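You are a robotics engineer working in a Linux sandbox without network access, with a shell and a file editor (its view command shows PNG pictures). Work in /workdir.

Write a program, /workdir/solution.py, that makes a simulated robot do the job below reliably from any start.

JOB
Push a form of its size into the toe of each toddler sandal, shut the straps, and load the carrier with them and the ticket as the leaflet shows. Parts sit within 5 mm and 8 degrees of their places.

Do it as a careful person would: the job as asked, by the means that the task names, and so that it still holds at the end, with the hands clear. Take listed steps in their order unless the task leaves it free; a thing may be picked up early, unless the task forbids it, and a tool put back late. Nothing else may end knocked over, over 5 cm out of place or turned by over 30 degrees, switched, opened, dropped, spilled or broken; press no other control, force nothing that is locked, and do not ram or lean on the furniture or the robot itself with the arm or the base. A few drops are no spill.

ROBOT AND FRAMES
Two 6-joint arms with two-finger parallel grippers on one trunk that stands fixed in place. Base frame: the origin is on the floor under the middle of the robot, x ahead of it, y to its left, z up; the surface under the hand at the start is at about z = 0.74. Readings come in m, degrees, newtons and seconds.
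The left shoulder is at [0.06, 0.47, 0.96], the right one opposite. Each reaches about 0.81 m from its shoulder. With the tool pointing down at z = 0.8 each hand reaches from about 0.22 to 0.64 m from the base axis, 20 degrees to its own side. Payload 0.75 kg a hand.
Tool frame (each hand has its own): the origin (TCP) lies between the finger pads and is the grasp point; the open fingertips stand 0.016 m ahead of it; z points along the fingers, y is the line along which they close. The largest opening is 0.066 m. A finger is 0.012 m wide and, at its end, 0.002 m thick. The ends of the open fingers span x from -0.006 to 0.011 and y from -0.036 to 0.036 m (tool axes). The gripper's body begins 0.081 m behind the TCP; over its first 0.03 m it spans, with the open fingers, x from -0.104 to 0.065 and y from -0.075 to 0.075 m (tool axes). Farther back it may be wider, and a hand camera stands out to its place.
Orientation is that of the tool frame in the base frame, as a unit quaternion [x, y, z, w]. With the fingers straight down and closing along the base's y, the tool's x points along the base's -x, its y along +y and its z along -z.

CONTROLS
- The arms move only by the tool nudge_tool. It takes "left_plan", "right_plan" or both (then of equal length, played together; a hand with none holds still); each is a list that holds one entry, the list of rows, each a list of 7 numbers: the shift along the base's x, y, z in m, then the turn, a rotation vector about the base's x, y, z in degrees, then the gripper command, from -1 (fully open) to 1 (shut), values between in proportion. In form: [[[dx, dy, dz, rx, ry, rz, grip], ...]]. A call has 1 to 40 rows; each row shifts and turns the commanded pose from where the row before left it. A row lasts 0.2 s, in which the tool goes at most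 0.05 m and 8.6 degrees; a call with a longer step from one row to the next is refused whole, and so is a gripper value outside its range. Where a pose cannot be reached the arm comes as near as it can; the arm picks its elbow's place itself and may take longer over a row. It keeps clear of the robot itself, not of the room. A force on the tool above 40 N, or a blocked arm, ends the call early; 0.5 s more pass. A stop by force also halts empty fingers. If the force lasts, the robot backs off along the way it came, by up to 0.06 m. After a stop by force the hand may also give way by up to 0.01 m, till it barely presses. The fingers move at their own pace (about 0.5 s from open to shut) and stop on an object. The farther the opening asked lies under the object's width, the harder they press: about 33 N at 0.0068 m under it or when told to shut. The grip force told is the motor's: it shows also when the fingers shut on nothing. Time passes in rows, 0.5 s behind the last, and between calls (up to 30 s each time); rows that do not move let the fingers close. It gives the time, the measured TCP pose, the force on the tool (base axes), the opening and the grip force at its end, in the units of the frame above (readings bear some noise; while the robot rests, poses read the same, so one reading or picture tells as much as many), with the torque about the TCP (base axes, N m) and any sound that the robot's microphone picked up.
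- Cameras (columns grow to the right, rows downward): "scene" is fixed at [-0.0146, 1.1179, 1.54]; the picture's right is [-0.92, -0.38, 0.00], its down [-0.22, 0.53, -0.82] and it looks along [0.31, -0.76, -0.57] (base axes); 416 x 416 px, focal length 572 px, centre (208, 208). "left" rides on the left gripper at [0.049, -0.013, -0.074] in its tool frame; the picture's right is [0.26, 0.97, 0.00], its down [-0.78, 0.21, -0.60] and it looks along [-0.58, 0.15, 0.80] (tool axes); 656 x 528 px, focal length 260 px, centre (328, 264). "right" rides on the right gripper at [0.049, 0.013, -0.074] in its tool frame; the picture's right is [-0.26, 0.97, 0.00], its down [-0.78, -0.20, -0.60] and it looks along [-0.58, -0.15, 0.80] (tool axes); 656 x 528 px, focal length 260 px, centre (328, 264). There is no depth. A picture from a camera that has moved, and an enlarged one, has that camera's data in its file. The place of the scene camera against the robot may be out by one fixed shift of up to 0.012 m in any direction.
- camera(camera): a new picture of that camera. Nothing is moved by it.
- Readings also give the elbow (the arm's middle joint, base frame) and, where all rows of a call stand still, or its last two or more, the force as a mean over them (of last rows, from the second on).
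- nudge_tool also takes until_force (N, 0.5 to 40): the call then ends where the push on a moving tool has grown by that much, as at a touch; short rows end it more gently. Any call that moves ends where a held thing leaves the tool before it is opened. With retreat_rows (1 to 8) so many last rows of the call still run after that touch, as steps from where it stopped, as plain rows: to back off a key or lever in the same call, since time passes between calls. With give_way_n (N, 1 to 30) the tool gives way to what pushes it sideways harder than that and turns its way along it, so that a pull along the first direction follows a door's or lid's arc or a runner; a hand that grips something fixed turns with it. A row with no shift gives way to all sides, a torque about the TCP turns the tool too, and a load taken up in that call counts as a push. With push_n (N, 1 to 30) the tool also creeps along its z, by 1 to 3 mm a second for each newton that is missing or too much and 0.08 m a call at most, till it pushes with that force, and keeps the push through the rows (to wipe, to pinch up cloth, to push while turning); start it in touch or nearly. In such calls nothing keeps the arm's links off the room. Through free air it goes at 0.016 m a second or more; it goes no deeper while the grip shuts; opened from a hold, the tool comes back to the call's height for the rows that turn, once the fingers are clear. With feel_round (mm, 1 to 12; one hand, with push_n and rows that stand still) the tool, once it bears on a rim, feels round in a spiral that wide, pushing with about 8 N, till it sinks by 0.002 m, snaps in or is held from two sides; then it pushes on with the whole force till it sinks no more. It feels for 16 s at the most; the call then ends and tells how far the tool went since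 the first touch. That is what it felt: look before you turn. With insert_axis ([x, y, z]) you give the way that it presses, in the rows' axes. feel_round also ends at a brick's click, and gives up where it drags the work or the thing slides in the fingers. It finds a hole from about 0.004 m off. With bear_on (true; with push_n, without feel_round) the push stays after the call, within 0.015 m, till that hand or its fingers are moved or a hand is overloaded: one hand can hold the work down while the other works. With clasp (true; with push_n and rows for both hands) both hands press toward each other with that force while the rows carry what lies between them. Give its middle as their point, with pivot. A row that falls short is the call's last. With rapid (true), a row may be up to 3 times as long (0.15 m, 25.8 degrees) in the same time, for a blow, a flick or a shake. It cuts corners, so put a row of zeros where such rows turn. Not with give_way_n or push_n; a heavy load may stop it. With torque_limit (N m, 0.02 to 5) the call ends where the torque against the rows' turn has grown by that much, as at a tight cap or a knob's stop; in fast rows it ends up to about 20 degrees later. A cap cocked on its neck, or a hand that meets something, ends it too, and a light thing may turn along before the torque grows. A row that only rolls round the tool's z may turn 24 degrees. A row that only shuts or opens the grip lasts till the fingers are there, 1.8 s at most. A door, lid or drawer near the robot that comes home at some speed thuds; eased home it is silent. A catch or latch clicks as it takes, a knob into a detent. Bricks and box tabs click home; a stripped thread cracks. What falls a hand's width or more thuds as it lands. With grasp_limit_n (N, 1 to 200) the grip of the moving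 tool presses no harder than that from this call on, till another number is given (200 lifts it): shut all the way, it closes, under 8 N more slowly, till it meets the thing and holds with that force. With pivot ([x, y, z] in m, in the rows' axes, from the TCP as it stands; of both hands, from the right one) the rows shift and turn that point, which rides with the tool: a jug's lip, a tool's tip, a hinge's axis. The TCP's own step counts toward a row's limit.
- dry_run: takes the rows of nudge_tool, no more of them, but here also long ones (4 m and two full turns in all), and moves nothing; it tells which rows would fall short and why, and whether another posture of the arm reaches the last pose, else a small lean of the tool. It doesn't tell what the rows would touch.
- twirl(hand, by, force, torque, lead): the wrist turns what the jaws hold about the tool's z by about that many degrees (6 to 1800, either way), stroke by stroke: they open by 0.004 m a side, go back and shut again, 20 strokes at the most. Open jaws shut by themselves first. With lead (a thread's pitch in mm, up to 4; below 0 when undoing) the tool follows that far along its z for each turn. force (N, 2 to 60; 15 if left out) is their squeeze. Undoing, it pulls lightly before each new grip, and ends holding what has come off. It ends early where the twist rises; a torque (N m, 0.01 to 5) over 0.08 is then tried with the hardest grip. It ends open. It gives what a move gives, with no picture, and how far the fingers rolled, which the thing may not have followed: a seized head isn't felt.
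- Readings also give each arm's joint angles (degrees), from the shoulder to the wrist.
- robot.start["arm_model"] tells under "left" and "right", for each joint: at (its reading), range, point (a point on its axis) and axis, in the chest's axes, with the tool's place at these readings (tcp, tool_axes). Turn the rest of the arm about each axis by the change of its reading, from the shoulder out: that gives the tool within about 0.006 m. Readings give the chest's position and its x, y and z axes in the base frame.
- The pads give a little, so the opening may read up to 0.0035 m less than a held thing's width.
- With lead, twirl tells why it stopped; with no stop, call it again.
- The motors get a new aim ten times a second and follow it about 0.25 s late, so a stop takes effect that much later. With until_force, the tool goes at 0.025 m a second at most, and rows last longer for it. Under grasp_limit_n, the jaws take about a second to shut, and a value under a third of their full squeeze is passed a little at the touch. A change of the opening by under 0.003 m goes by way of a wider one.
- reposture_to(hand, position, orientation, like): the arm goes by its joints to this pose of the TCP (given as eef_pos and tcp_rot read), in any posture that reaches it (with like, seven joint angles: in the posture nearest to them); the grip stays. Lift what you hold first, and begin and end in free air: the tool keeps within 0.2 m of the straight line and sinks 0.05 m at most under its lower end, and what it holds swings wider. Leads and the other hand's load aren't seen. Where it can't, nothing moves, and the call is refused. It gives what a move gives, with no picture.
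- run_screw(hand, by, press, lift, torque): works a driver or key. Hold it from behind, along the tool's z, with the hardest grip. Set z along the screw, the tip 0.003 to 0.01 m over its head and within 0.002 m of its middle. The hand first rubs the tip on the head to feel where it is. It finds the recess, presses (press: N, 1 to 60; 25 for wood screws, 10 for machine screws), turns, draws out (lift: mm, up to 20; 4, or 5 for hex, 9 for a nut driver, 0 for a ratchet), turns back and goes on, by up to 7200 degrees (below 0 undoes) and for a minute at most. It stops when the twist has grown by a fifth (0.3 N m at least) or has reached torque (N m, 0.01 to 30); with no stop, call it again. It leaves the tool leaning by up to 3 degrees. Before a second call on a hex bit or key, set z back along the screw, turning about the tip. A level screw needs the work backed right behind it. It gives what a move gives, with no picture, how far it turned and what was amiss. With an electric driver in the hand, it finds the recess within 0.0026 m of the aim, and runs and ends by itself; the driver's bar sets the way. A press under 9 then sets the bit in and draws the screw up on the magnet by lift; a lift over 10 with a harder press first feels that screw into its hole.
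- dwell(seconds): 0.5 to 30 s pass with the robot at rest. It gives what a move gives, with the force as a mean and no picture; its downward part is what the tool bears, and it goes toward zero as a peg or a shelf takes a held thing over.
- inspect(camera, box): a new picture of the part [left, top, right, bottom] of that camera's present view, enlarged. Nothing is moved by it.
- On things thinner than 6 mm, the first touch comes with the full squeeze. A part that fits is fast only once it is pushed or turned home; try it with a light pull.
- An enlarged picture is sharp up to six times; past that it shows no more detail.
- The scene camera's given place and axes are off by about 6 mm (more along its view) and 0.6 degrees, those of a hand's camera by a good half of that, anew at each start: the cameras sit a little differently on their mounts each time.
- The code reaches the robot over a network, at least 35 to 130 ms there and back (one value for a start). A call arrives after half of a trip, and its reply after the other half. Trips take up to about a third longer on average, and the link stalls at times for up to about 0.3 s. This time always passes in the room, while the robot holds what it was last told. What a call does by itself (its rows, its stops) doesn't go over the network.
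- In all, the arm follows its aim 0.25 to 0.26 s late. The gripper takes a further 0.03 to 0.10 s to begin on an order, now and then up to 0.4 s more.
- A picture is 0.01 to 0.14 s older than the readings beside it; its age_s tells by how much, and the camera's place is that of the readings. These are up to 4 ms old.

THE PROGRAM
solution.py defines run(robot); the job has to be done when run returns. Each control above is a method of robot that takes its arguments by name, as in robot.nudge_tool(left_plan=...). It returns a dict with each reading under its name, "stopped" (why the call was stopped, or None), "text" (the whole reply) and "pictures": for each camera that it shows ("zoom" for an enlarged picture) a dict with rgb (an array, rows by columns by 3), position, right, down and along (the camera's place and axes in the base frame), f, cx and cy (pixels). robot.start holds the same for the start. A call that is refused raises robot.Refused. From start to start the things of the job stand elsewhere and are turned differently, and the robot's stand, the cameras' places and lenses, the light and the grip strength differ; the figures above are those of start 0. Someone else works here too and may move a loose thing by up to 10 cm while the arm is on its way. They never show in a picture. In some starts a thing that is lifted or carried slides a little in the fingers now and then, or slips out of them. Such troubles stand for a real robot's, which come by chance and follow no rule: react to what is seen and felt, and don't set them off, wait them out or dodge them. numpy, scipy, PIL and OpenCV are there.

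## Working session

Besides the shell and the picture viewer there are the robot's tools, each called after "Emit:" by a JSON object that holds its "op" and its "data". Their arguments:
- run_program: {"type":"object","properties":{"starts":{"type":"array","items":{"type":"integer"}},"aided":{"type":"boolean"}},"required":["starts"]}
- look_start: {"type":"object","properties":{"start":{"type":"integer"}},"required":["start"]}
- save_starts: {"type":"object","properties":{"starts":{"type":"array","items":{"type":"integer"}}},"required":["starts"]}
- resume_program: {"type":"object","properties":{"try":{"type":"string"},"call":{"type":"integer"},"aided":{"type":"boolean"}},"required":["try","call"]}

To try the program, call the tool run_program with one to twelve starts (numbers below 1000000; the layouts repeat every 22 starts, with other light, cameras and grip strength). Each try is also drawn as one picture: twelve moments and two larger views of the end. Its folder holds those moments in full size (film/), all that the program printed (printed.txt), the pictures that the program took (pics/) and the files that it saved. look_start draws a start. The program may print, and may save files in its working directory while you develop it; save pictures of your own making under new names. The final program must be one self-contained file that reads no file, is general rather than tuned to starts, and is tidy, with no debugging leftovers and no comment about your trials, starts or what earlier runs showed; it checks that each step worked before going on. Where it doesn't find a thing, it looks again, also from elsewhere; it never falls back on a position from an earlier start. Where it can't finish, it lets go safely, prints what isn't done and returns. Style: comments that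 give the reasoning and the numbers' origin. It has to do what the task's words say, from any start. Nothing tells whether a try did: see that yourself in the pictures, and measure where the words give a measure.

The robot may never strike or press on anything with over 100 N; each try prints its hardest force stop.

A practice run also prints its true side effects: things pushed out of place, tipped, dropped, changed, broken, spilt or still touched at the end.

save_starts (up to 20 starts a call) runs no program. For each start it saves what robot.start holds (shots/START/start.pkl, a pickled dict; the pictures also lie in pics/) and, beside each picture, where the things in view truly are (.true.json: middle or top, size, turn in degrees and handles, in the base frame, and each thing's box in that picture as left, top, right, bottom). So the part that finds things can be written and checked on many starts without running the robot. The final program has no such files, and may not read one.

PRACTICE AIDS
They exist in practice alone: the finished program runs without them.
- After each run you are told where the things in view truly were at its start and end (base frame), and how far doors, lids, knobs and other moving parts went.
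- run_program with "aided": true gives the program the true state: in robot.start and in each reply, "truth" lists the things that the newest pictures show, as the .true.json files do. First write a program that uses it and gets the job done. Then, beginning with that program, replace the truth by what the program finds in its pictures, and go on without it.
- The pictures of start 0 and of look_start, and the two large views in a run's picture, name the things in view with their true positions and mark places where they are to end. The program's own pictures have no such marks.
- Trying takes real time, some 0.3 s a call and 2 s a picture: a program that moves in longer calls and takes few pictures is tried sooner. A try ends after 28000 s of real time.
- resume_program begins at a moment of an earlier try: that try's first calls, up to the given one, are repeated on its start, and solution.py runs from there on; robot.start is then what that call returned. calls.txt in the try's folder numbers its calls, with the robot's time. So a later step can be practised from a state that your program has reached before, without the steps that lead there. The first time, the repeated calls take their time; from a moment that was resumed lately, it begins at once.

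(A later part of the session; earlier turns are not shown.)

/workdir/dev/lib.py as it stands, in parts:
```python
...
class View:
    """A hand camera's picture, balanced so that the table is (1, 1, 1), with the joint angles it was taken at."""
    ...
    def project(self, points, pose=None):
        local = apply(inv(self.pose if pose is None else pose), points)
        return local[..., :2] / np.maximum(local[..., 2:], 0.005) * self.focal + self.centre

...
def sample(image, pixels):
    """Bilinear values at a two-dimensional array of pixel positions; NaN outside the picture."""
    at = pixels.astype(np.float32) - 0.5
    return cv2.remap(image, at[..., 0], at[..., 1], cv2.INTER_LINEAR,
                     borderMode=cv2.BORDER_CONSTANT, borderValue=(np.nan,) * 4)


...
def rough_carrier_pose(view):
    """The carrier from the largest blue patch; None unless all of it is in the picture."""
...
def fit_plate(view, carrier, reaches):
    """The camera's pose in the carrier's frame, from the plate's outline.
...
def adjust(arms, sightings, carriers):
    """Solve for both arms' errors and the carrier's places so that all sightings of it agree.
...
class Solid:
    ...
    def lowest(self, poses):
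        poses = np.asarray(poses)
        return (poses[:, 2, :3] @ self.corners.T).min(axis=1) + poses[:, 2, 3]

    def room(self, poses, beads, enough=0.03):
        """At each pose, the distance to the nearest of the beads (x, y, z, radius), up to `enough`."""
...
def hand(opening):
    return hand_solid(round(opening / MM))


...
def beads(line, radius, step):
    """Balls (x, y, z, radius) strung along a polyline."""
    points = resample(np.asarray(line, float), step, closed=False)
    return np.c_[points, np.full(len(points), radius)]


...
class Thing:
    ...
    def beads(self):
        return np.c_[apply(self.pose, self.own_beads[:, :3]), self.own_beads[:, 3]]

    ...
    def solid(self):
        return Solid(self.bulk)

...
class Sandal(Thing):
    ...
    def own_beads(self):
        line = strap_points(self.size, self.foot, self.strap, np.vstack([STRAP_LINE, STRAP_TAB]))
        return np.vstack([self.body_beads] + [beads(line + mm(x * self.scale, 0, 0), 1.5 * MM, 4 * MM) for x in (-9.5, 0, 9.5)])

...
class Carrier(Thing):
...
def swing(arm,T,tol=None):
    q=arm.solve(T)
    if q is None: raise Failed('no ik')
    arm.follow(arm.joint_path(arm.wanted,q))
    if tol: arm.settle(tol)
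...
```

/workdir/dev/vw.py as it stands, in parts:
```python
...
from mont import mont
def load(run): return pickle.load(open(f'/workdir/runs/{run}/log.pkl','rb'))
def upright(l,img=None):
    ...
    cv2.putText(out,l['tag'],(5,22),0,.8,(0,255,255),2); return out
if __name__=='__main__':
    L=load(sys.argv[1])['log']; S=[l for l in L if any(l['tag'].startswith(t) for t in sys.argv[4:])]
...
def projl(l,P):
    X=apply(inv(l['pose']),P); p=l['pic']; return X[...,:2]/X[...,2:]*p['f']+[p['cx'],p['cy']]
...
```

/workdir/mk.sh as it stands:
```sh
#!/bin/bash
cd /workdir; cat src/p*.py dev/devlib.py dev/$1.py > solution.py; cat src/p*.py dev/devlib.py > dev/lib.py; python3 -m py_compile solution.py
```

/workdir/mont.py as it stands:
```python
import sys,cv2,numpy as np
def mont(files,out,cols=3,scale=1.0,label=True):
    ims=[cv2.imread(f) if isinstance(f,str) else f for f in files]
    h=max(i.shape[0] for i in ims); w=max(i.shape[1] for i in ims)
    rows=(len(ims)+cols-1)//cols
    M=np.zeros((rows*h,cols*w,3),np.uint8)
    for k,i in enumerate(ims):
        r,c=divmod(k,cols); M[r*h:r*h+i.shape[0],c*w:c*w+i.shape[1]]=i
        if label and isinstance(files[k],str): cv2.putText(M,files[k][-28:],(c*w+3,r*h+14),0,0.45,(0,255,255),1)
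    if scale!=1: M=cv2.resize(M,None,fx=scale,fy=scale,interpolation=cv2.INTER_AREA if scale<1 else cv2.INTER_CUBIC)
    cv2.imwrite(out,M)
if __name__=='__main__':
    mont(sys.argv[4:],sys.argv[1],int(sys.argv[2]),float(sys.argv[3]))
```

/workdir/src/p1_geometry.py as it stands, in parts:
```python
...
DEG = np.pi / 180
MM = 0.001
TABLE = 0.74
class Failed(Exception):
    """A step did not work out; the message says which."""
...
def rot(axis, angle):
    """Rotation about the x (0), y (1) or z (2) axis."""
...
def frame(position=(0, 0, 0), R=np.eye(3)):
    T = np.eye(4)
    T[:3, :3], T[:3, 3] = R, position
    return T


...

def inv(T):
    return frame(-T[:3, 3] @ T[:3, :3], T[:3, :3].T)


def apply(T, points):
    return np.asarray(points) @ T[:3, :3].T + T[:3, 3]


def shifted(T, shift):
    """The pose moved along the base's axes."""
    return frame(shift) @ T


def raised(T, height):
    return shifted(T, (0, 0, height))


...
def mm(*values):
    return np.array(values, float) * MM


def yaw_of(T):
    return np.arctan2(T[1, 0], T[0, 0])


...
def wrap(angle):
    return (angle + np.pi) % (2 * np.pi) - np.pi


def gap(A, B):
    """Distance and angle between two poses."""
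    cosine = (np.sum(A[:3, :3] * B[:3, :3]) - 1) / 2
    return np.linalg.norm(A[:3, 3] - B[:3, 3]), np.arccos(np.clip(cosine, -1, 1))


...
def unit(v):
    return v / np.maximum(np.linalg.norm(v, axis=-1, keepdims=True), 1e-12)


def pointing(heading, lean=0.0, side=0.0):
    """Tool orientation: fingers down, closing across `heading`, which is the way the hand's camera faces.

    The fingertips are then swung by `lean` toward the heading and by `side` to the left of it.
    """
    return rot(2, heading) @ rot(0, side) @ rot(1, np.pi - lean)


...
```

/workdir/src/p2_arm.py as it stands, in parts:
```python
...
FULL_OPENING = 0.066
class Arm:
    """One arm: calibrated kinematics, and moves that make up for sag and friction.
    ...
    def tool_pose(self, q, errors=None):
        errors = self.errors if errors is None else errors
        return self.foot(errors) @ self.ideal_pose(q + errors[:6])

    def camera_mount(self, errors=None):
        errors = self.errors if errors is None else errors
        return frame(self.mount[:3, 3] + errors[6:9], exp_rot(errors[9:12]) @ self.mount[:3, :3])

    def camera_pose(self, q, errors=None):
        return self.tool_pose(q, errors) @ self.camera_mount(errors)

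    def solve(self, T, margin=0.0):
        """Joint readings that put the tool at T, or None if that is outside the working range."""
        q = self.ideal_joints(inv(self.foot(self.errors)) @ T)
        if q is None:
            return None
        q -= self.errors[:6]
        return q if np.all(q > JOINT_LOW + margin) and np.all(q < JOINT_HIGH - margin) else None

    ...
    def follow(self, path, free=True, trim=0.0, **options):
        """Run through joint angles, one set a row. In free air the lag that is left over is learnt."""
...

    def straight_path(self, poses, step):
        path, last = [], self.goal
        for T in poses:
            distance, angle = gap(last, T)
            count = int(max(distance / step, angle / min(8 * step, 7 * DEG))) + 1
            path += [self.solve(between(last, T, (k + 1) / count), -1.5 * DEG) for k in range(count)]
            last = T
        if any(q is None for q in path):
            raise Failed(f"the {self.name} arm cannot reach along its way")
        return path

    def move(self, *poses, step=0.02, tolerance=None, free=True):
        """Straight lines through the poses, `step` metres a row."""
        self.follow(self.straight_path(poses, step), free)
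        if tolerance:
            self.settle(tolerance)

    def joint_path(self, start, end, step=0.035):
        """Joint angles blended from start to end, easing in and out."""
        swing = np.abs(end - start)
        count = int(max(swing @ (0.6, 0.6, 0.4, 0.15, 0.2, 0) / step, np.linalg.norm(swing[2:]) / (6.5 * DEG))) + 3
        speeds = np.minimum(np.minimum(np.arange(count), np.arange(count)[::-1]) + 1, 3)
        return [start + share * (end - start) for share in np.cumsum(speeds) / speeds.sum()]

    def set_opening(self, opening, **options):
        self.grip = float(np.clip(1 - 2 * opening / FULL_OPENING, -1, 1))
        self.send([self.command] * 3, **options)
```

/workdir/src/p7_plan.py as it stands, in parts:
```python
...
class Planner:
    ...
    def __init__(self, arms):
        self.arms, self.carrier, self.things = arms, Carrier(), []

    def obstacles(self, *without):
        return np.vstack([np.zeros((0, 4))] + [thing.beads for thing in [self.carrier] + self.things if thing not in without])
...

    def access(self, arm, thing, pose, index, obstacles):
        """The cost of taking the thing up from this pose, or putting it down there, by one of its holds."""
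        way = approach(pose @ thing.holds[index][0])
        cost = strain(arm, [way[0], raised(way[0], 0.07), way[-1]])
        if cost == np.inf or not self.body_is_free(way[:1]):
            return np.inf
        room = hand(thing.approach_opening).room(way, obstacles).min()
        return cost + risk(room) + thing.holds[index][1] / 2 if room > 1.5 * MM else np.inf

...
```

View /workdir/tmp/m.png

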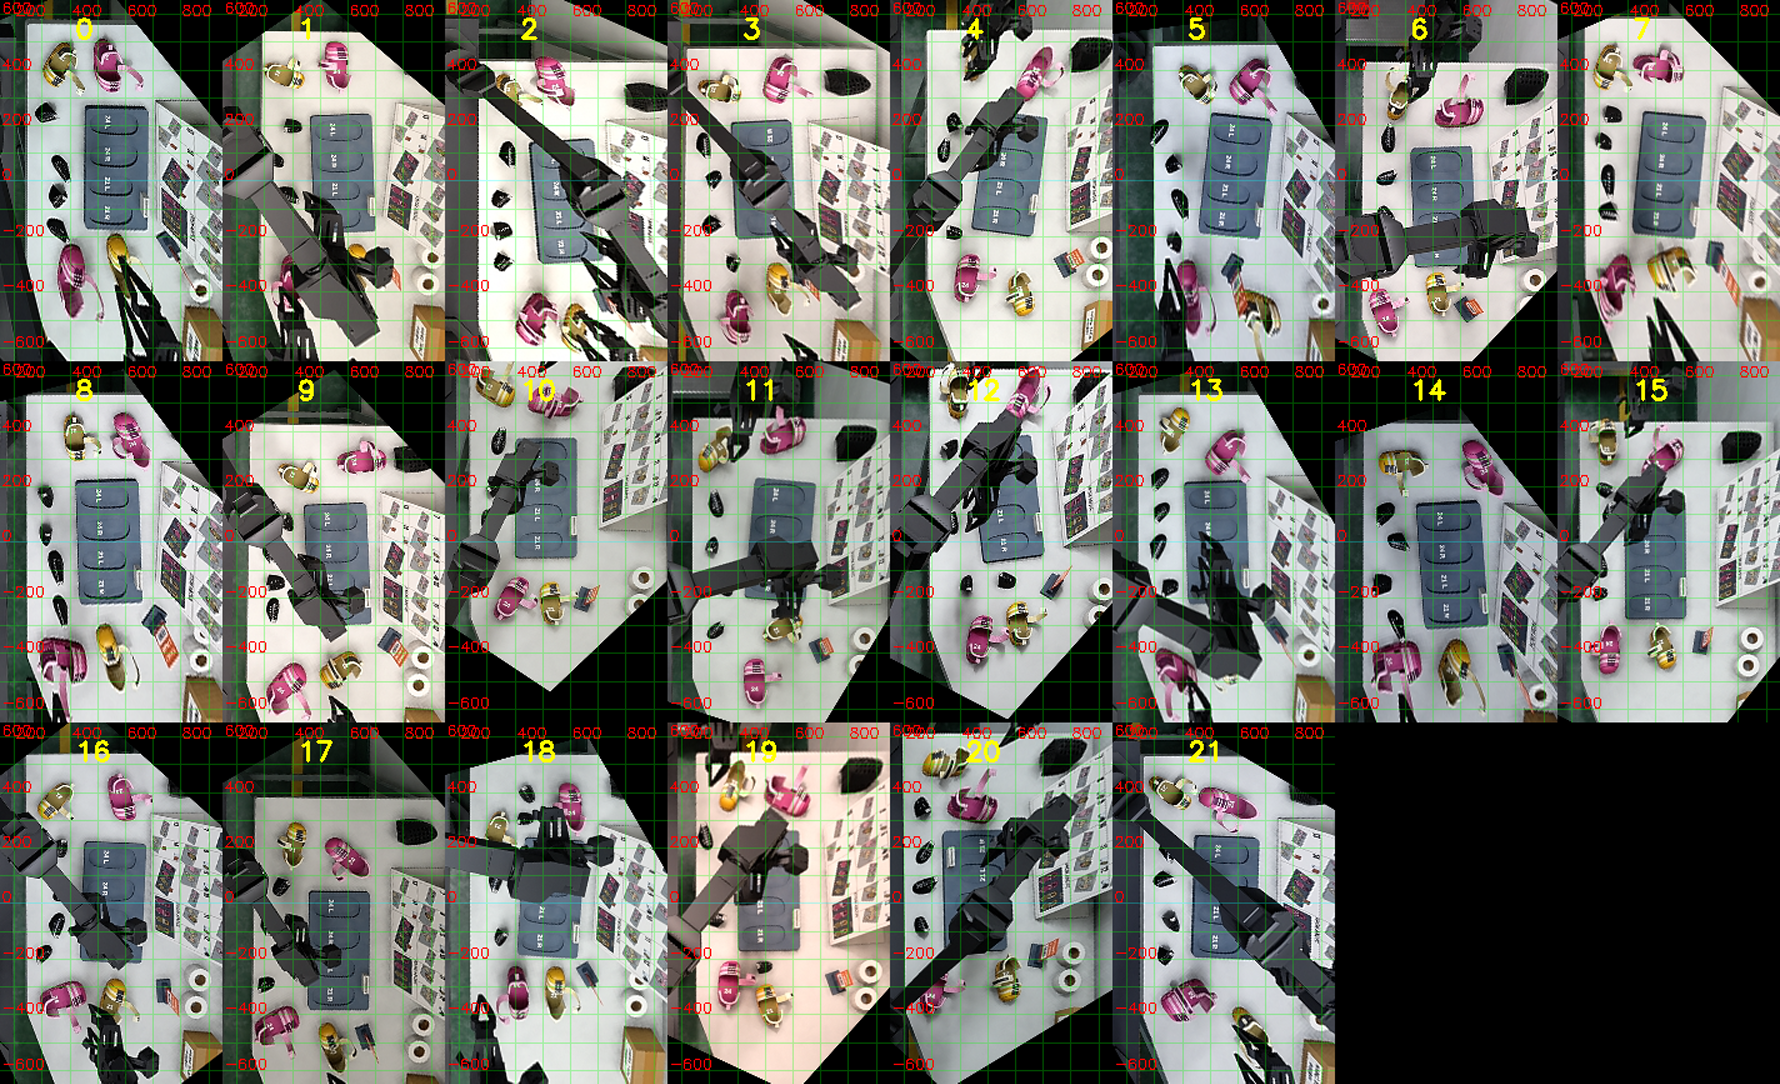

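```bash
cd /workdir && python3 - <<'EOF'
s=open('src/p7_plan.py').read()
s=s.replace('''        self.arms, self.carrier, self.things = arms, Carrier(), []
''','''        self.arms, self.carrier, self.things = arms, Carrier(), []
        self.leaflet_foot = np.inf
''')
s=s.replace('''    def access(self,''','''    def past_leaflet(self, solid, poses):
        """How far the solid sticks out beyond a plane that leans back by 25 degrees, in front of the leaflet."""
        normal = np.array([1, 0, -np.tan(25 * DEG)])
        levels = normal @ np.asarray(poses)[:, :3]
        return ((levels[:, :3] @ solid.corners.T).max(axis=1) + levels[:, 3]).max() - normal @ (self.leaflet_foot, 0, TABLE)

    def overhead(self, arm, solid, T, height):
        """Poses from T up to where the solid is `height` above the table, then back from the leaflet."""
        up = raised(T, max(TABLE + height - solid.lowest([T])[0], 0))
        inward = unit((arm.shoulder - up[:3, 3]) * (1, 1, 0))
        up = next((U for U in (shifted(up, inward * step) for step in (0, 0.01, 0.025, 0.05)) if arm.solve(U) is not None), up)
        return [up, shifted(up, (-max(self.past_leaflet(solid, [up]) + 0.015, 0), 0, 0))]

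    def route(self, arm, solid, goal, obstacles, least_height):
        """Joint angles up, across and down to the goal, no higher than it takes to pass everything by 15 mm."""
        start = arm.goal
        for height in np.arange(least_height, 0.3, 0.012):
            out, back = (self.overhead(arm, solid, T, height) for T in (start, goal))
            try:
                legs = arm.straight_path(start, out, 0.015), arm.straight_path(goal, back, 0.015)
            except Failed:
                continue
            across = arm.joint_path(legs[0][-1], legs[1][-1])
            poses = [arm.tool_pose(q) for q in across]
            if (solid.lowest(poses).min() > TABLE + least_height - 0.005 and self.past_leaflet(solid, poses) < 0.005
                    and solid.room(poses, obstacles).min() > 0.015):
                return legs[0] + across + legs[1][-2::-1] + arm.straight_path(goal, [goal], 0.015)
        raise Failed(f"there is no free way for the {arm.name} arm")

    def viewpoints(self, arm, target, distance, headings):
        """Reachable tool poses, high above the things, whose camera sees the target well clear of the fingers."""
        mount = arm.camera_mount()
        for heading, lean, side in itertools.product(headings, range(-45, 31, 10), range(-30, 31, 10)):
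            R = pointing(heading, lean * DEG, side * DEG)
            sight = R @ mount[:3, :3] @ unit(np.array([0, -0.4, 1]))
            T = frame(target - distance * sight - R @ mount[:3, 3], R)
            if (T[2, 3] > TABLE + 0.13 and arm.solve(T, 3 * DEG) is not None
                    and hand(FULL_OPENING).lowest([T])[0] > TABLE + 0.125 and self.past_leaflet(hand(FULL_OPENING), [T]) < -0.015):
                yield T, sight

    def access(self,''')
open('src/p7_plan.py','w').write(s)
s=open('src/p2_arm.py').read()
s=s.replace('''    def straight_path(self, poses, step):
        path, last = [], self.goal
''','''    def straight_path(self, last, poses, step):
        path = []
''').replace("self.follow(self.straight_path(poses, step), free)","self.follow(self.straight_path(self.goal, poses, step), free)")
s=s.replace('''    def set_opening(''','''    def swing(self, T):
        """By the joints to T; only for poses high above the table."""
        q = self.solve(T)
        if q is None:
            raise Failed(f"the {self.name} arm cannot reach its lookout")
        self.follow(self.joint_path(self.wanted, q))

    def set_opening(''')
open('src/p2_arm.py','w').write(s)
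EOF
cat > src/p8_cell.py <<'EOF'


# ---------------------------------------------------------------- looking and getting about

# Heading, lean and side tilt (degrees, for the left hand) of the calibration views: spread so that every joint differs.
CALIBRATION_VIEWS = [(0, 10, -20), (-90, 10, 10), (170, -30, 0), (90, -10, -25), (-30, -15, 0)]


def lookout(arm, y):
    """High at the table's near edge, tilted so that the fingers hide little of the table."""
    return frame((0.22, y * arm.side, TABLE + 0.31), pointing(0, -20 * DEG))


class Cell(Planner):
    """The two arms with their cameras, and what they have seen."""
    MIDDLE, ASIDE = 0.12, 0.42

    def __init__(self, robot):
        super().__init__([Arm(robot, "left"), Arm(robot, "right")])
        self.robot, self.active = robot, None

    def look(self, arm, target=None, radius=None):
        """A picture of the hand's whole view, or of `radius` round the target."""
        if target is None:
            return View(arm, self.robot.camera(camera=arm.name)["pictures"][arm.name], True)
        wide = self.robot.start["pictures"][arm.name]
        size = np.array(wide["rgb"].shape[1::-1])
        local = apply(inv(arm.camera_pose(arm.joints)), target)
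        half = size / 2 * np.clip(1.15 * radius / local[2] * wide["f"] / (size[1] / 2), 1 / 6, 1)
        centre = np.clip(local[:2] / local[2] * wide["f"] + (wide["cx"], wide["cy"]), half, size - half)
        corners = [int(value) for value in np.r_[centre - half, centre + half]]
        return View(arm, self.robot.inspect(camera=arm.name, box=corners)["pictures"]["zoom"], False)

    # -- calibration

    def first_sighting(self, arm):
        for y in self.MIDDLE, 0.0, 0.25, self.ASIDE:
            arm.swing(lookout(arm, y))
            view = self.look(arm)
            carrier = rough_carrier_pose(view)
            if carrier is None:
                continue
            if self.carrier.pose is not None and abs(wrap(yaw_of(carrier) - yaw_of(self.carrier.pose))) > np.pi / 2:
                carrier = carrier @ HALF_TURN
            fit = fit_plate(view, carrier, (25, 12, 6, 3, 2))
            if fit:
                return view, carrier, fit
        raise Failed("the carrier is not to be seen")

    def calibrate(self):
        """The hands lie degrees off their readings. The carrier's outline, seen from all round, tells by how much."""
        sightings, places = [], []
        for arm in self.arms:
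            arm.swing(lookout(arm, self.ASIDE))
        for arm in self.arms:
            view, carrier, fit = self.first_sighting(arm)
            places = places or [carrier]
            sightings.append((arm, view.joints, 0, *fit))
            adjust(self.arms, sightings, places)
            used = 0
            for heading, lean, side in CALIBRATION_VIEWS:
                self.carrier.pose = places[0]
                self.leaflet_foot = self.carrier.beads[:, 0].max() + 0.015
                wish = frame(R=pointing(heading * arm.side * DEG, lean * DEG, side * arm.side * DEG))
                headings = (heading + np.arange(-40, 41, 20)) * arm.side * DEG
                options = [(gap(T, wish)[1] + 2 * aside, T) for aside in (0, 0.06, 0.12)
                           for T, _ in self.viewpoints(arm, places[0][:3, 3] + (0, aside * arm.side, 0), 0.3, headings)]
                if not options:
                    continue
                arm.swing(min(options, key=lambda option: option[0])[1])
                close = self.look(arm)
                fit = fit_plate(close, places[0], (30, 15, 8, 4, 2))
                if fit:
                    sightings.append((arm, close.joints, 0, *fit))
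                    misfit, used = adjust(self.arms, sightings, places), used + 1
            arm.swing(lookout(arm, self.ASIDE))
            self.misfit = misfit
            if used < 4 or misfit.max() > 4:
                raise Failed("the views of the carrier do not agree")
        # The plate's outline is the same either way round; the white ticket holder tells which it is.
        view.pose = arm.camera_pose(view.joints)
        rim = self.carrier.own_beads[self.carrier.own_beads[:, 2] > 0.02, :3]
        self.carrier.pose = max(places[0], places[0] @ HALF_TURN,
                                key=lambda T: np.nanmean(sample(view.image, view.project(apply(T, rim))[None])))
EOF
python3 - <<'EOF'
s=open('/workdir/src/p1_geometry.py').read()
s=s.replace('''def inv(T):''','''HALF_TURN = frame(R=rot(2, np.pi))


def inv(T):''')
open('/workdir/src/p1_geometry.py','w').write(s)
EOF
cp dev/devlib.py dev/devlib_old.py
cat > dev/devlib.py <<'EOF'


import pickle,os,time,traceback
np.set_printoptions(precision=4,suppress=True,linewidth=160)
LOG=[]; TRUTH={}
def ps(T): return '(%.1f %.1f %.1f | y%.1f p%.1f r%.1f)'%(*(T[:3,3]*1e3),*Rotation.from_matrix(T[:3,:3]).as_euler('ZYX',degrees=True))
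def pos(x,y,z): return np.array([x,y,z])*MM
_vinit=View.__init__
def vinit(self,arm,picture,wide):
    _vinit(self,arm,picture,wide)
    if getattr(arm.robot,'counting',0):
        import sys
        f=sys._getframe(2); tag=f.f_code.co_name+'<'+f.f_back.f_code.co_name
        pic=dict(picture); pic['rgb']=cv2.imencode('.png',picture['rgb'])[1]
        self.log=dict(tag=tag,n=arm.robot.n,arm=arm.name,pic=pic,joints=self.joints,opening=arm.opening,pose=self.pose,errors=arm.errors.copy(),mount=arm.mount,shoulder=arm.shoulder,truth=arm.robot.truth,wide=wide,white=np.median(arm.whites,axis=0)); LOG.append(self.log)
View.__init__=vinit
def save(**kw): pickle.dump(dict(log=LOG,**kw),open('log.pkl','wb'))
class Counting:
    counting=1
    def __init__(s,robot,n=0): s.__dict__.update(r=robot,n=n,start=robot.start,Refused=robot.Refused,truth=None)
    def __getattr__(s,k):
        if k.startswith('__'): raise AttributeError(k)
        f=getattr(s.r,k)
        def g(*a,**kw):
            s.n+=1; r=f(*a,**kw)
            if r.get('pictures'): s.truth=r.get('truth')
            return r
        return g
EOF
cat > dev/e11.py <<'EOF'
def run(robot):
    robot=Counting(robot); c=Cell(robot); t=time.process_time()
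    try:
        try: c.calibrate()
        except Failed as e: print('FAILED',e)
        print(len(LOG),c.misfit.round(1),ps(c.carrier.pose),'t%.0f cpu%.0f'%(c.arms[1].reply['time'],time.process_time()-t))
        for arm in c.arms:
            c.look(arm); arm.swing(lookout(arm,c.MIDDLE)); c.look(arm); arm.swing(lookout(arm,c.ASIDE))
    finally: save(errors=[a.errors for a in c.arms],carrier=c.carrier.pose)
EOF
./mk.sh e11
```

```text
(no output)
```

Emit:
{"op": "run_program", "data": {"starts": [0,17,20]}}

```text
start 0: the program ran to its end; ended at 157 s after 42 calls; force stops 0; side effects: none; picture: runs/020_start0/film.png
truly, at the start (base frame, m): sandal carrier middle [0.554, 0.085, 0.754], turned -90.0 degrees; pink left toddler sandal middle [0.39, -0.281, 0.77], turned -10.0 degrees; large toe form middle [0.307, 0.271, 0.757], turned 121.0 degrees; pink right toddler sandal middle [0.514, 0.456, 0.77], turned -176.0 degrees; large toe form middle [0.349, -0.017, 0.757], turned 155.0 degrees; yellow left toddler sandal middle [0.562, -0.236, 0.767], turned 8.0 degrees; small toe form middle [0.358, 0.087, 0.756], turned 38.0 degrees; yellow right toddler sandal middle [0.353, 0.456, 0.767], turned 149.0 degrees; small toe form middle [0.346, -0.131, 0.756], turned 69.0 degrees; lot ticket middle [0.741, -0.185, 0.785], turned -58.0 degrees; pink left toddler sandal strap middle [0.455, -0.278, 0.797], turned to 95.1 degrees (shut 0.0, open 125.0); yellow right toddler sandal strap middle [0.394, 0.415, 0.79], turned to 95.1 degrees (shut 0.0, open 125.0); yellow left toddler sandal strap middle [0.616, -0.214, 0.791], turned to 95.0 degrees (shut 0.0, open 125.0); pink right toddler sandal strap middle [0.578, 0.446, 0.796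], turned to 95.1 degrees (shut 0.0, open 125.0)
truly, at the end (base frame, m): sandal carrier middle [0.554, 0.085, 0.754], turned -90.0 degrees; pink left toddler sandal middle [0.39, -0.281, 0.77], turned -10.0 degrees; large toe form middle [0.307, 0.271, 0.757], turned 121.0 degrees; pink right toddler sandal middle [0.514, 0.456, 0.77], turned -176.0 degrees; large toe form middle [0.349, -0.017, 0.757], turned 155.0 degrees; yellow left toddler sandal middle [0.562, -0.236, 0.767], turned 8.0 degrees; small toe form middle [0.358, 0.087, 0.756], turned 38.0 degrees; yellow right toddler sandal middle [0.353, 0.456, 0.767], turned 149.0 degrees; small toe form middle [0.346, -0.131, 0.756], turned 69.0 degrees; lot ticket middle [0.741, -0.185, 0.785], turned -58.0 degrees; yellow right toddler sandal strap middle [0.394, 0.415, 0.79], turned to 95.1 degrees (shut 0.0, open 125.0); pink left toddler sandal strap middle [0.455, -0.278, 0.797], turned to 95.1 degrees (shut 0.0, open 125.0); pink right toddler sandal strap middle [0.578, 0.446, 0.796], turned to 95.1 degrees (shut 0.0, open 125.0)
truly, parts that move: pink left toddler sandal strap turns from 0 (shut) to 125 (open) degrees: 95.1 at the start, 95.1 to 95.1 on the way, 95.1 at the end; yellow right toddler sandal strap turns from 0 (shut) to 125 (open) degrees: 95.1 at the start, 95.1 to 95.1 on the way, 95.1 at the end; yellow left toddler sandal strap turns from 0 (shut) to 125 (open) degrees: 95 at the start, 95 to 95 on the way, 95 at the end; pink right toddler sandal strap turns from 0 (shut) to 125 (open) degrees: 95.1 at the start, 95.1 to 95.1 on the way, 95.1 at the end
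13 [0.6 0.3 0.2 0.4 0.4 0.3 0.8 0.4 0.6 0.4 0.3 0.6] (555.6 85.9 740.0 | y-0.2 p0.0 r0.0) t125 cpu3

start 17: the program crashed; ended at 43 s after 11 calls; force stops 0; side effects: none; picture: runs/020_start17/film.png
truly, at the start (base frame, m): sandal carrier middle [0.599, -0.161, 0.754], turned -90.0 degrees; pink left toddler sandal middle [0.371, -0.422, 0.77], turned -63.0 degrees; large toe form middle [0.39, 0.063, 0.757], turned 147.0 degrees; pink right toddler sandal middle [0.624, 0.173, 0.77], turned 50.0 degrees; large toe form middle [0.434, -0.217, 0.757], turned 20.0 degrees; yellow left toddler sandal middle [0.576, -0.504, 0.767], turned 19.0 degrees; small toe form middle [0.342, -0.066, 0.756], turned -4.0 degrees; yellow right toddler sandal middle [0.431, 0.215, 0.767], turned -14.0 degrees; small toe form middle [0.339, -0.286, 0.756], turned -75.0 degrees; lot ticket middle [0.699, -0.472, 0.785], turned -70.0 degrees; pink left toddler sandal strap middle [0.413, -0.472, 0.797], turned to 95.1 degrees (shut 0.0, open 125.0); yellow right toddler sandal strap middle [0.379, 0.242, 0.79], turned to 95.1 degrees (shut 0.0, open 125.0); pink right toddler sandal strap middle [0.572, 0.134, 0.796], turned to 95.1 degrees (shut 0.0, open 125.0); yellow left toddler sandal strap middle [0.626, -0.472, 0.791], turned to 95.1 degrees (shut 0.0, open 125.0); ticket stand middle [0.699, -0.472, 0.752], turned -70.0 degrees
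truly, at the end (base frame, m): sandal carrier middle [0.599, -0.161, 0.754], turned -90.0 degrees; pink left toddler sandal middle [0.371, -0.422, 0.77], turned -63.0 degrees; large toe form middle [0.39, 0.063, 0.757], turned 147.0 degrees; pink right toddler sandal middle [0.624, 0.173, 0.77], turned 50.0 degrees; large toe form middle [0.434, -0.217, 0.757], turned 20.0 degrees; yellow left toddler sandal middle [0.576, -0.504, 0.767], turned 19.0 degrees; small toe form middle [0.342, -0.066, 0.756], turned -4.0 degrees; yellow right toddler sandal middle [0.431, 0.215, 0.767], turned -14.0 degrees; small toe form middle [0.339, -0.286, 0.756], turned -75.0 degrees; lot ticket middle [0.699, -0.472, 0.785], turned -70.0 degrees; pink left toddler sandal strap middle [0.413, -0.472, 0.797], turned to 95.1 degrees (shut 0.0, open 125.0)
truly, parts that move: pink left toddler sandal strap turns from 0 (shut) to 125 (open) degrees: 95.1 at the start, 95.1 to 95.1 on the way, 95.1 at the end; yellow right toddler sandal strap turns from 0 (shut) to 125 (open) degrees: 95.1 at the start, 95.1 to 95.1 on the way, 95.1 at the end; pink right toddler sandal strap turns from 0 (shut) to 125 (open) degrees: 95.1 at the start, 95.1 to 95.1 on the way, 95.1 at the end; yellow left toddler sandal strap turns from 0 (shut) to 125 (open) degrees: 95.1 at the start, 95.1 to 95.1 on the way, 95.1 at the end
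FAILED the carrier is not to be seen
Traceback (most recent call last):
  File "solution.py", line 1237, in run
    print(len(LOG),c.misfit.round(1),ps(c.carrier.pose),'t%.0f cpu%.0f'%(c.arms[1].reply['time'],time.process_time()-t))
                   ^^^^^^^^
AttributeError: 'Cell' object has no attribute 'misfit'

start 20: the program ran to its end; ended at 164 s after 45 calls; force stops 0; side effects: none; picture: runs/020_start20/film.png
truly, at the start (base frame, m): sandal carrier middle [0.462, 0.02, 0.754], turned 91.0 degrees; pink left toddler sandal middle [0.307, -0.331, 0.77], turned -13.0 degrees; large toe form middle [0.281, 0.313, 0.757], turned 17.0 degrees; pink right toddler sandal middle [0.445, 0.305, 0.77], turned -103.0 degrees; large toe form middle [0.283, 0.04, 0.757], turned 103.0 degrees; yellow left toddler sandal middle [0.571, -0.292, 0.767], turned -171.0 degrees; small toe form middle [0.286, 0.152, 0.756], turned 144.0 degrees; yellow right toddler sandal middle [0.364, 0.457, 0.767], turned 87.0 degrees; small toe form middle [0.274, -0.098, 0.756], turned 16.0 degrees; lot ticket middle [0.685, -0.209, 0.785], turned -102.0 degrees; yellow right toddler sandal strap middle [0.347, 0.401, 0.79], turned to 95.1 degrees (shut 0.0, open 125.0); pink right toddler sandal strap middle [0.474, 0.364, 0.796], turned to 95.1 degrees (shut 0.0, open 125.0); pink left toddler sandal strap middle [0.373, -0.331, 0.797], turned to 95.1 degrees (shut 0.0, open 125.0); yellow left toddler sandal strap middle [0.517, -0.314, 0.791], turned to 95.1 degrees (shut 0.0, open 125.0); ticket stand middle [0.685, -0.209, 0.752], turned -102.0 degrees
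truly, at the end (base frame, m): sandal carrier middle [0.462, 0.02, 0.754], turned 91.0 degrees; pink left toddler sandal middle [0.307, -0.331, 0.77], turned -13.0 degrees; large toe form middle [0.281, 0.313, 0.757], turned 17.0 degrees; pink right toddler sandal middle [0.445, 0.305, 0.77], turned -103.0 degrees; large toe form middle [0.283, 0.04, 0.757], turned 103.0 degrees; yellow left toddler sandal middle [0.571, -0.292, 0.767], turned -171.0 degrees; small toe form middle [0.286, 0.152, 0.756], turned 144.0 degrees; yellow right toddler sandal middle [0.364, 0.457, 0.767], turned 87.0 degrees; small toe form middle [0.274, -0.098, 0.756], turned 16.0 degrees; lot ticket middle [0.685, -0.209, 0.785], turned -102.0 degrees; yellow right toddler sandal strap middle [0.347, 0.401, 0.79], turned to 95.1 degrees (shut 0.0, open 125.0); pink left toddler sandal strap middle [0.373, -0.331, 0.797], turned to 95.1 degrees (shut 0.0, open 125.0); pink right toddler sandal strap middle [0.474, 0.364, 0.796], turned to 95.1 degrees (shut 0.0, open 125.0); yellow left toddler sandal strap middle [0.517, -0.314, 0.791], turned to 95.1 degrees (shut 0.0, open 125.0)
truly, parts that move: yellow right toddler sandal strap turns from 0 (shut) to 125 (open) degrees: 95.1 at the start, 95.1 to 95.1 on the way, 95.1 at the end; pink right toddler sandal strap turns from 0 (shut) to 125 (open) degrees: 95.1 at the start, 95.1 to 95.1 on the way, 95.1 at the end; pink left toddler sandal strap turns from 0 (shut) to 125 (open) degrees: 95.1 at the start, 95.1 to 95.1 on the way, 95.1 at the end; yellow left toddler sandal strap turns from 0 (shut) to 125 (open) degrees: 95.1 at the start, 95.1 to 95.1 on the way, 95.1 at the end
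14 [0.5 0.7 0.5 0.6 0.6 0.4 0.6 0.5 0.4 0.3 0.2 0.4] (453.9 20.9 740.0 | y0.7 p0.0 r0.0) t132 cpu4
```

```bash
cd /workdir && ls runs | tail -4 && cat > dev/sh.py <<'EOF'
from vw import *
import glob
def lastrun(): return sorted(glob.glob('/workdir/runs/[0-9]*'))[-1].split('/')[-1]
def load(run):
    D=pickle.load(open(f'/workdir/runs/{run}/log.pkl','rb'))
    for l in D['log']:
        if l['pic']['rgb'].ndim<3: l['pic']['rgb']=cv2.imdecode(l['pic']['rgb'],1)
    return D
def draw(l,g=1,i=''):
    im=(255*(l['pic']['rgb'][...,::-1]/255)**g).astype(np.uint8)
    for P in l.get('ov',[]): cv2.polylines(im,[(cv2.convexHull(projl(l,P).astype(np.float32)).clip(-3000,3000)*16-8).astype(np.int32)],True,(0,255,0),1,cv2.LINE_AA,4)
    cv2.putText(im,'%s %s %s'%(i,l['arm'][0],l['tag']),(5,22),0,.7,(0,255,255),2); return im
if __name__=='__main__':
    run=lastrun() if sys.argv[1]=='-' else sys.argv[1]
    L=load(run)['log']; A=sys.argv[4:]
    def ok(i,l):
        for a in A:
            if a[0].isdigit():
                lo,_,hi=a.partition('-')
                if int(lo)<=i<=int(hi or lo): return True
            elif l['tag'].startswith(a): return True
        return not A
    S=[draw(l,.8,i) for i,l in enumerate(L) if ok(i,l)]
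    mont(S,'/workdir/tmp/m.png',int(sys.argv[2]),float(sys.argv[3])); print(run,len(S),'of',len(L))
EOF
cd dev && python3 sh.py 020_start17 2 0.8
```

```text
020_start0
020_start17
020_start20
x11
020_start17 4 of 4
```

View /workdir/tmp/m.png

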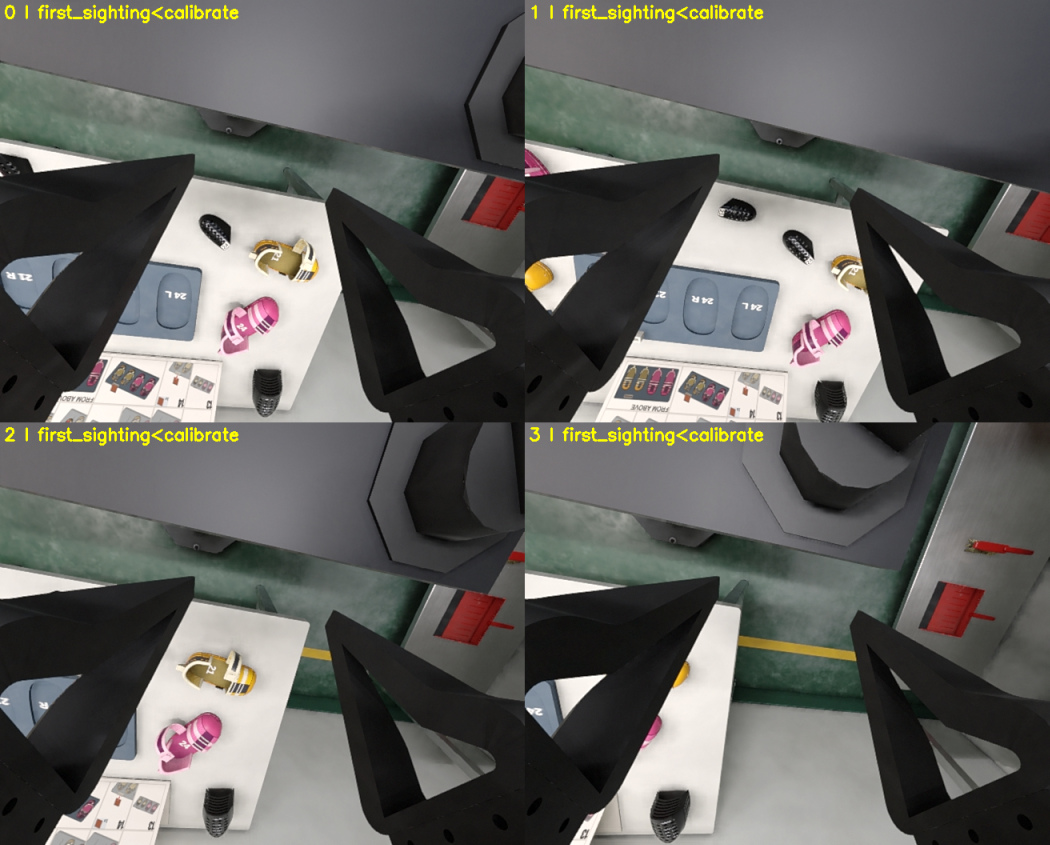

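```bash
cd /workdir/dev && python3 sh.py 020_start0 4 0.6 0-11; python3 - <<'EOF'
from sh import *
for i,l in enumerate(load('020_start0')['log'][:7]): print(i,l['pose'][:3,3].round(2),l['pose'][:3,2].round(2),l['opening'])
EOF
```

```text
020_start0 12 of 17
0 [0.2  0.11 1.14] [ 0.27  0.15 -0.95] 0.0663
1 [0.46 0.19 1.01] [ 0.65 -0.11 -0.76] 0.0663
2 [0.49 0.18 1.02] [ 0.28 -0.64 -0.71] 0.0663
3 [0.45 0.12 1.02] [-0.04 -0.15 -0.99] 0.0663
4 [0.47 0.09 1.03] [ 0.16  0.35 -0.92] 0.0663
5 [0.46 0.12 1.02] [ 0.64 -0.19 -0.75] 0.0663
6 [ 0.2  -0.11  1.14] [ 0.27 -0.16 -0.95] 0.0659
```

View /workdir/tmp/m.png

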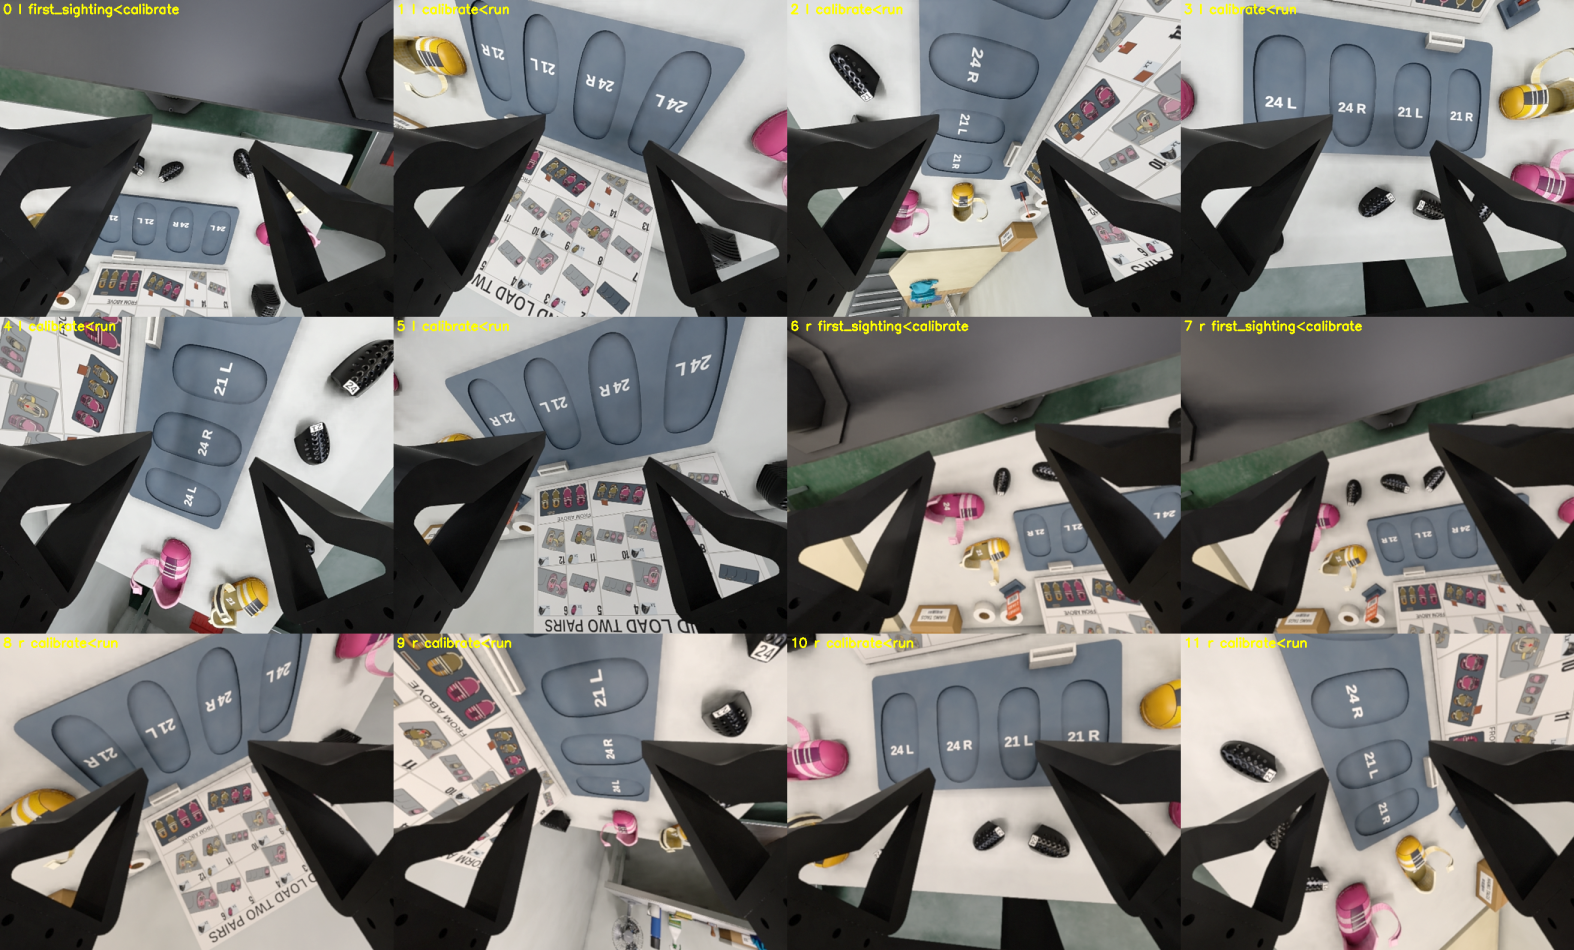

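```bash
cd /workdir && python3 - <<'EOF'
s=open('src/p8_cell.py').read()
a=s.index('def lookout'); b=s.index('class Cell')
s=s[:a]+'''# Places (x, y, lean) for the left hand. The fingers hide the lower half of the picture, so it takes
# a near and two far lookouts to see one half of the table.
LOOKOUTS = [(0.42, 0.09, 12), (0.3, 0.24, 0), (0.42, 0.4, 12)]
PARKED = (0.28, 0.46, 0)
NEARLY_SHUT = 0.004


def high_pose(arm, x, y, lean):
    return frame((x, y * arm.side, TABLE + 0.35), pointing(0, lean * DEG))


'''+s[b:]
s=s.replace('''    MIDDLE, ASIDE = 0.12, 0.42
''','')
s=s.replace('''        for y in self.MIDDLE, 0.0, 0.25, self.ASIDE:
            arm.swing(lookout(arm, y))
''','''        for place in [LOOKOUTS[0], (0.42, 0.02, 22), (0.36, 0.02, 5), (0.45, 0.2, 20)]:
            arm.swing(high_pose(arm, *place))
''')
s=s.replace('''        for arm in self.arms:
            arm.swing(lookout(arm, self.ASIDE))
''','''        for arm in self.arms:
            arm.set_opening(NEARLY_SHUT)
            arm.swing(high_pose(arm, *PARKED))
''').replace("arm.swing(lookout(arm, self.ASIDE))","arm.swing(high_pose(arm, *PARKED))")
open('src/p8_cell.py','w').write(s)
EOF
cat > dev/e11.py <<'EOF'
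def run(robot):
    robot=Counting(robot); c=Cell(robot); t=time.process_time()
    try:
        c.calibrate()
        print(len(LOG),c.misfit.round(1),ps(c.carrier.pose))
        for arm in c.arms:
            for p in LOOKOUTS: arm.swing(high_pose(arm,*p)); c.look(arm)
            arm.swing(high_pose(arm,*PARKED))
    except Failed as e: print('FAILED',e)
    finally: save(errors=[a.errors for a in c.arms],carrier=c.carrier.pose)
EOF
./mk.sh e11
```

```text
(no output)
```

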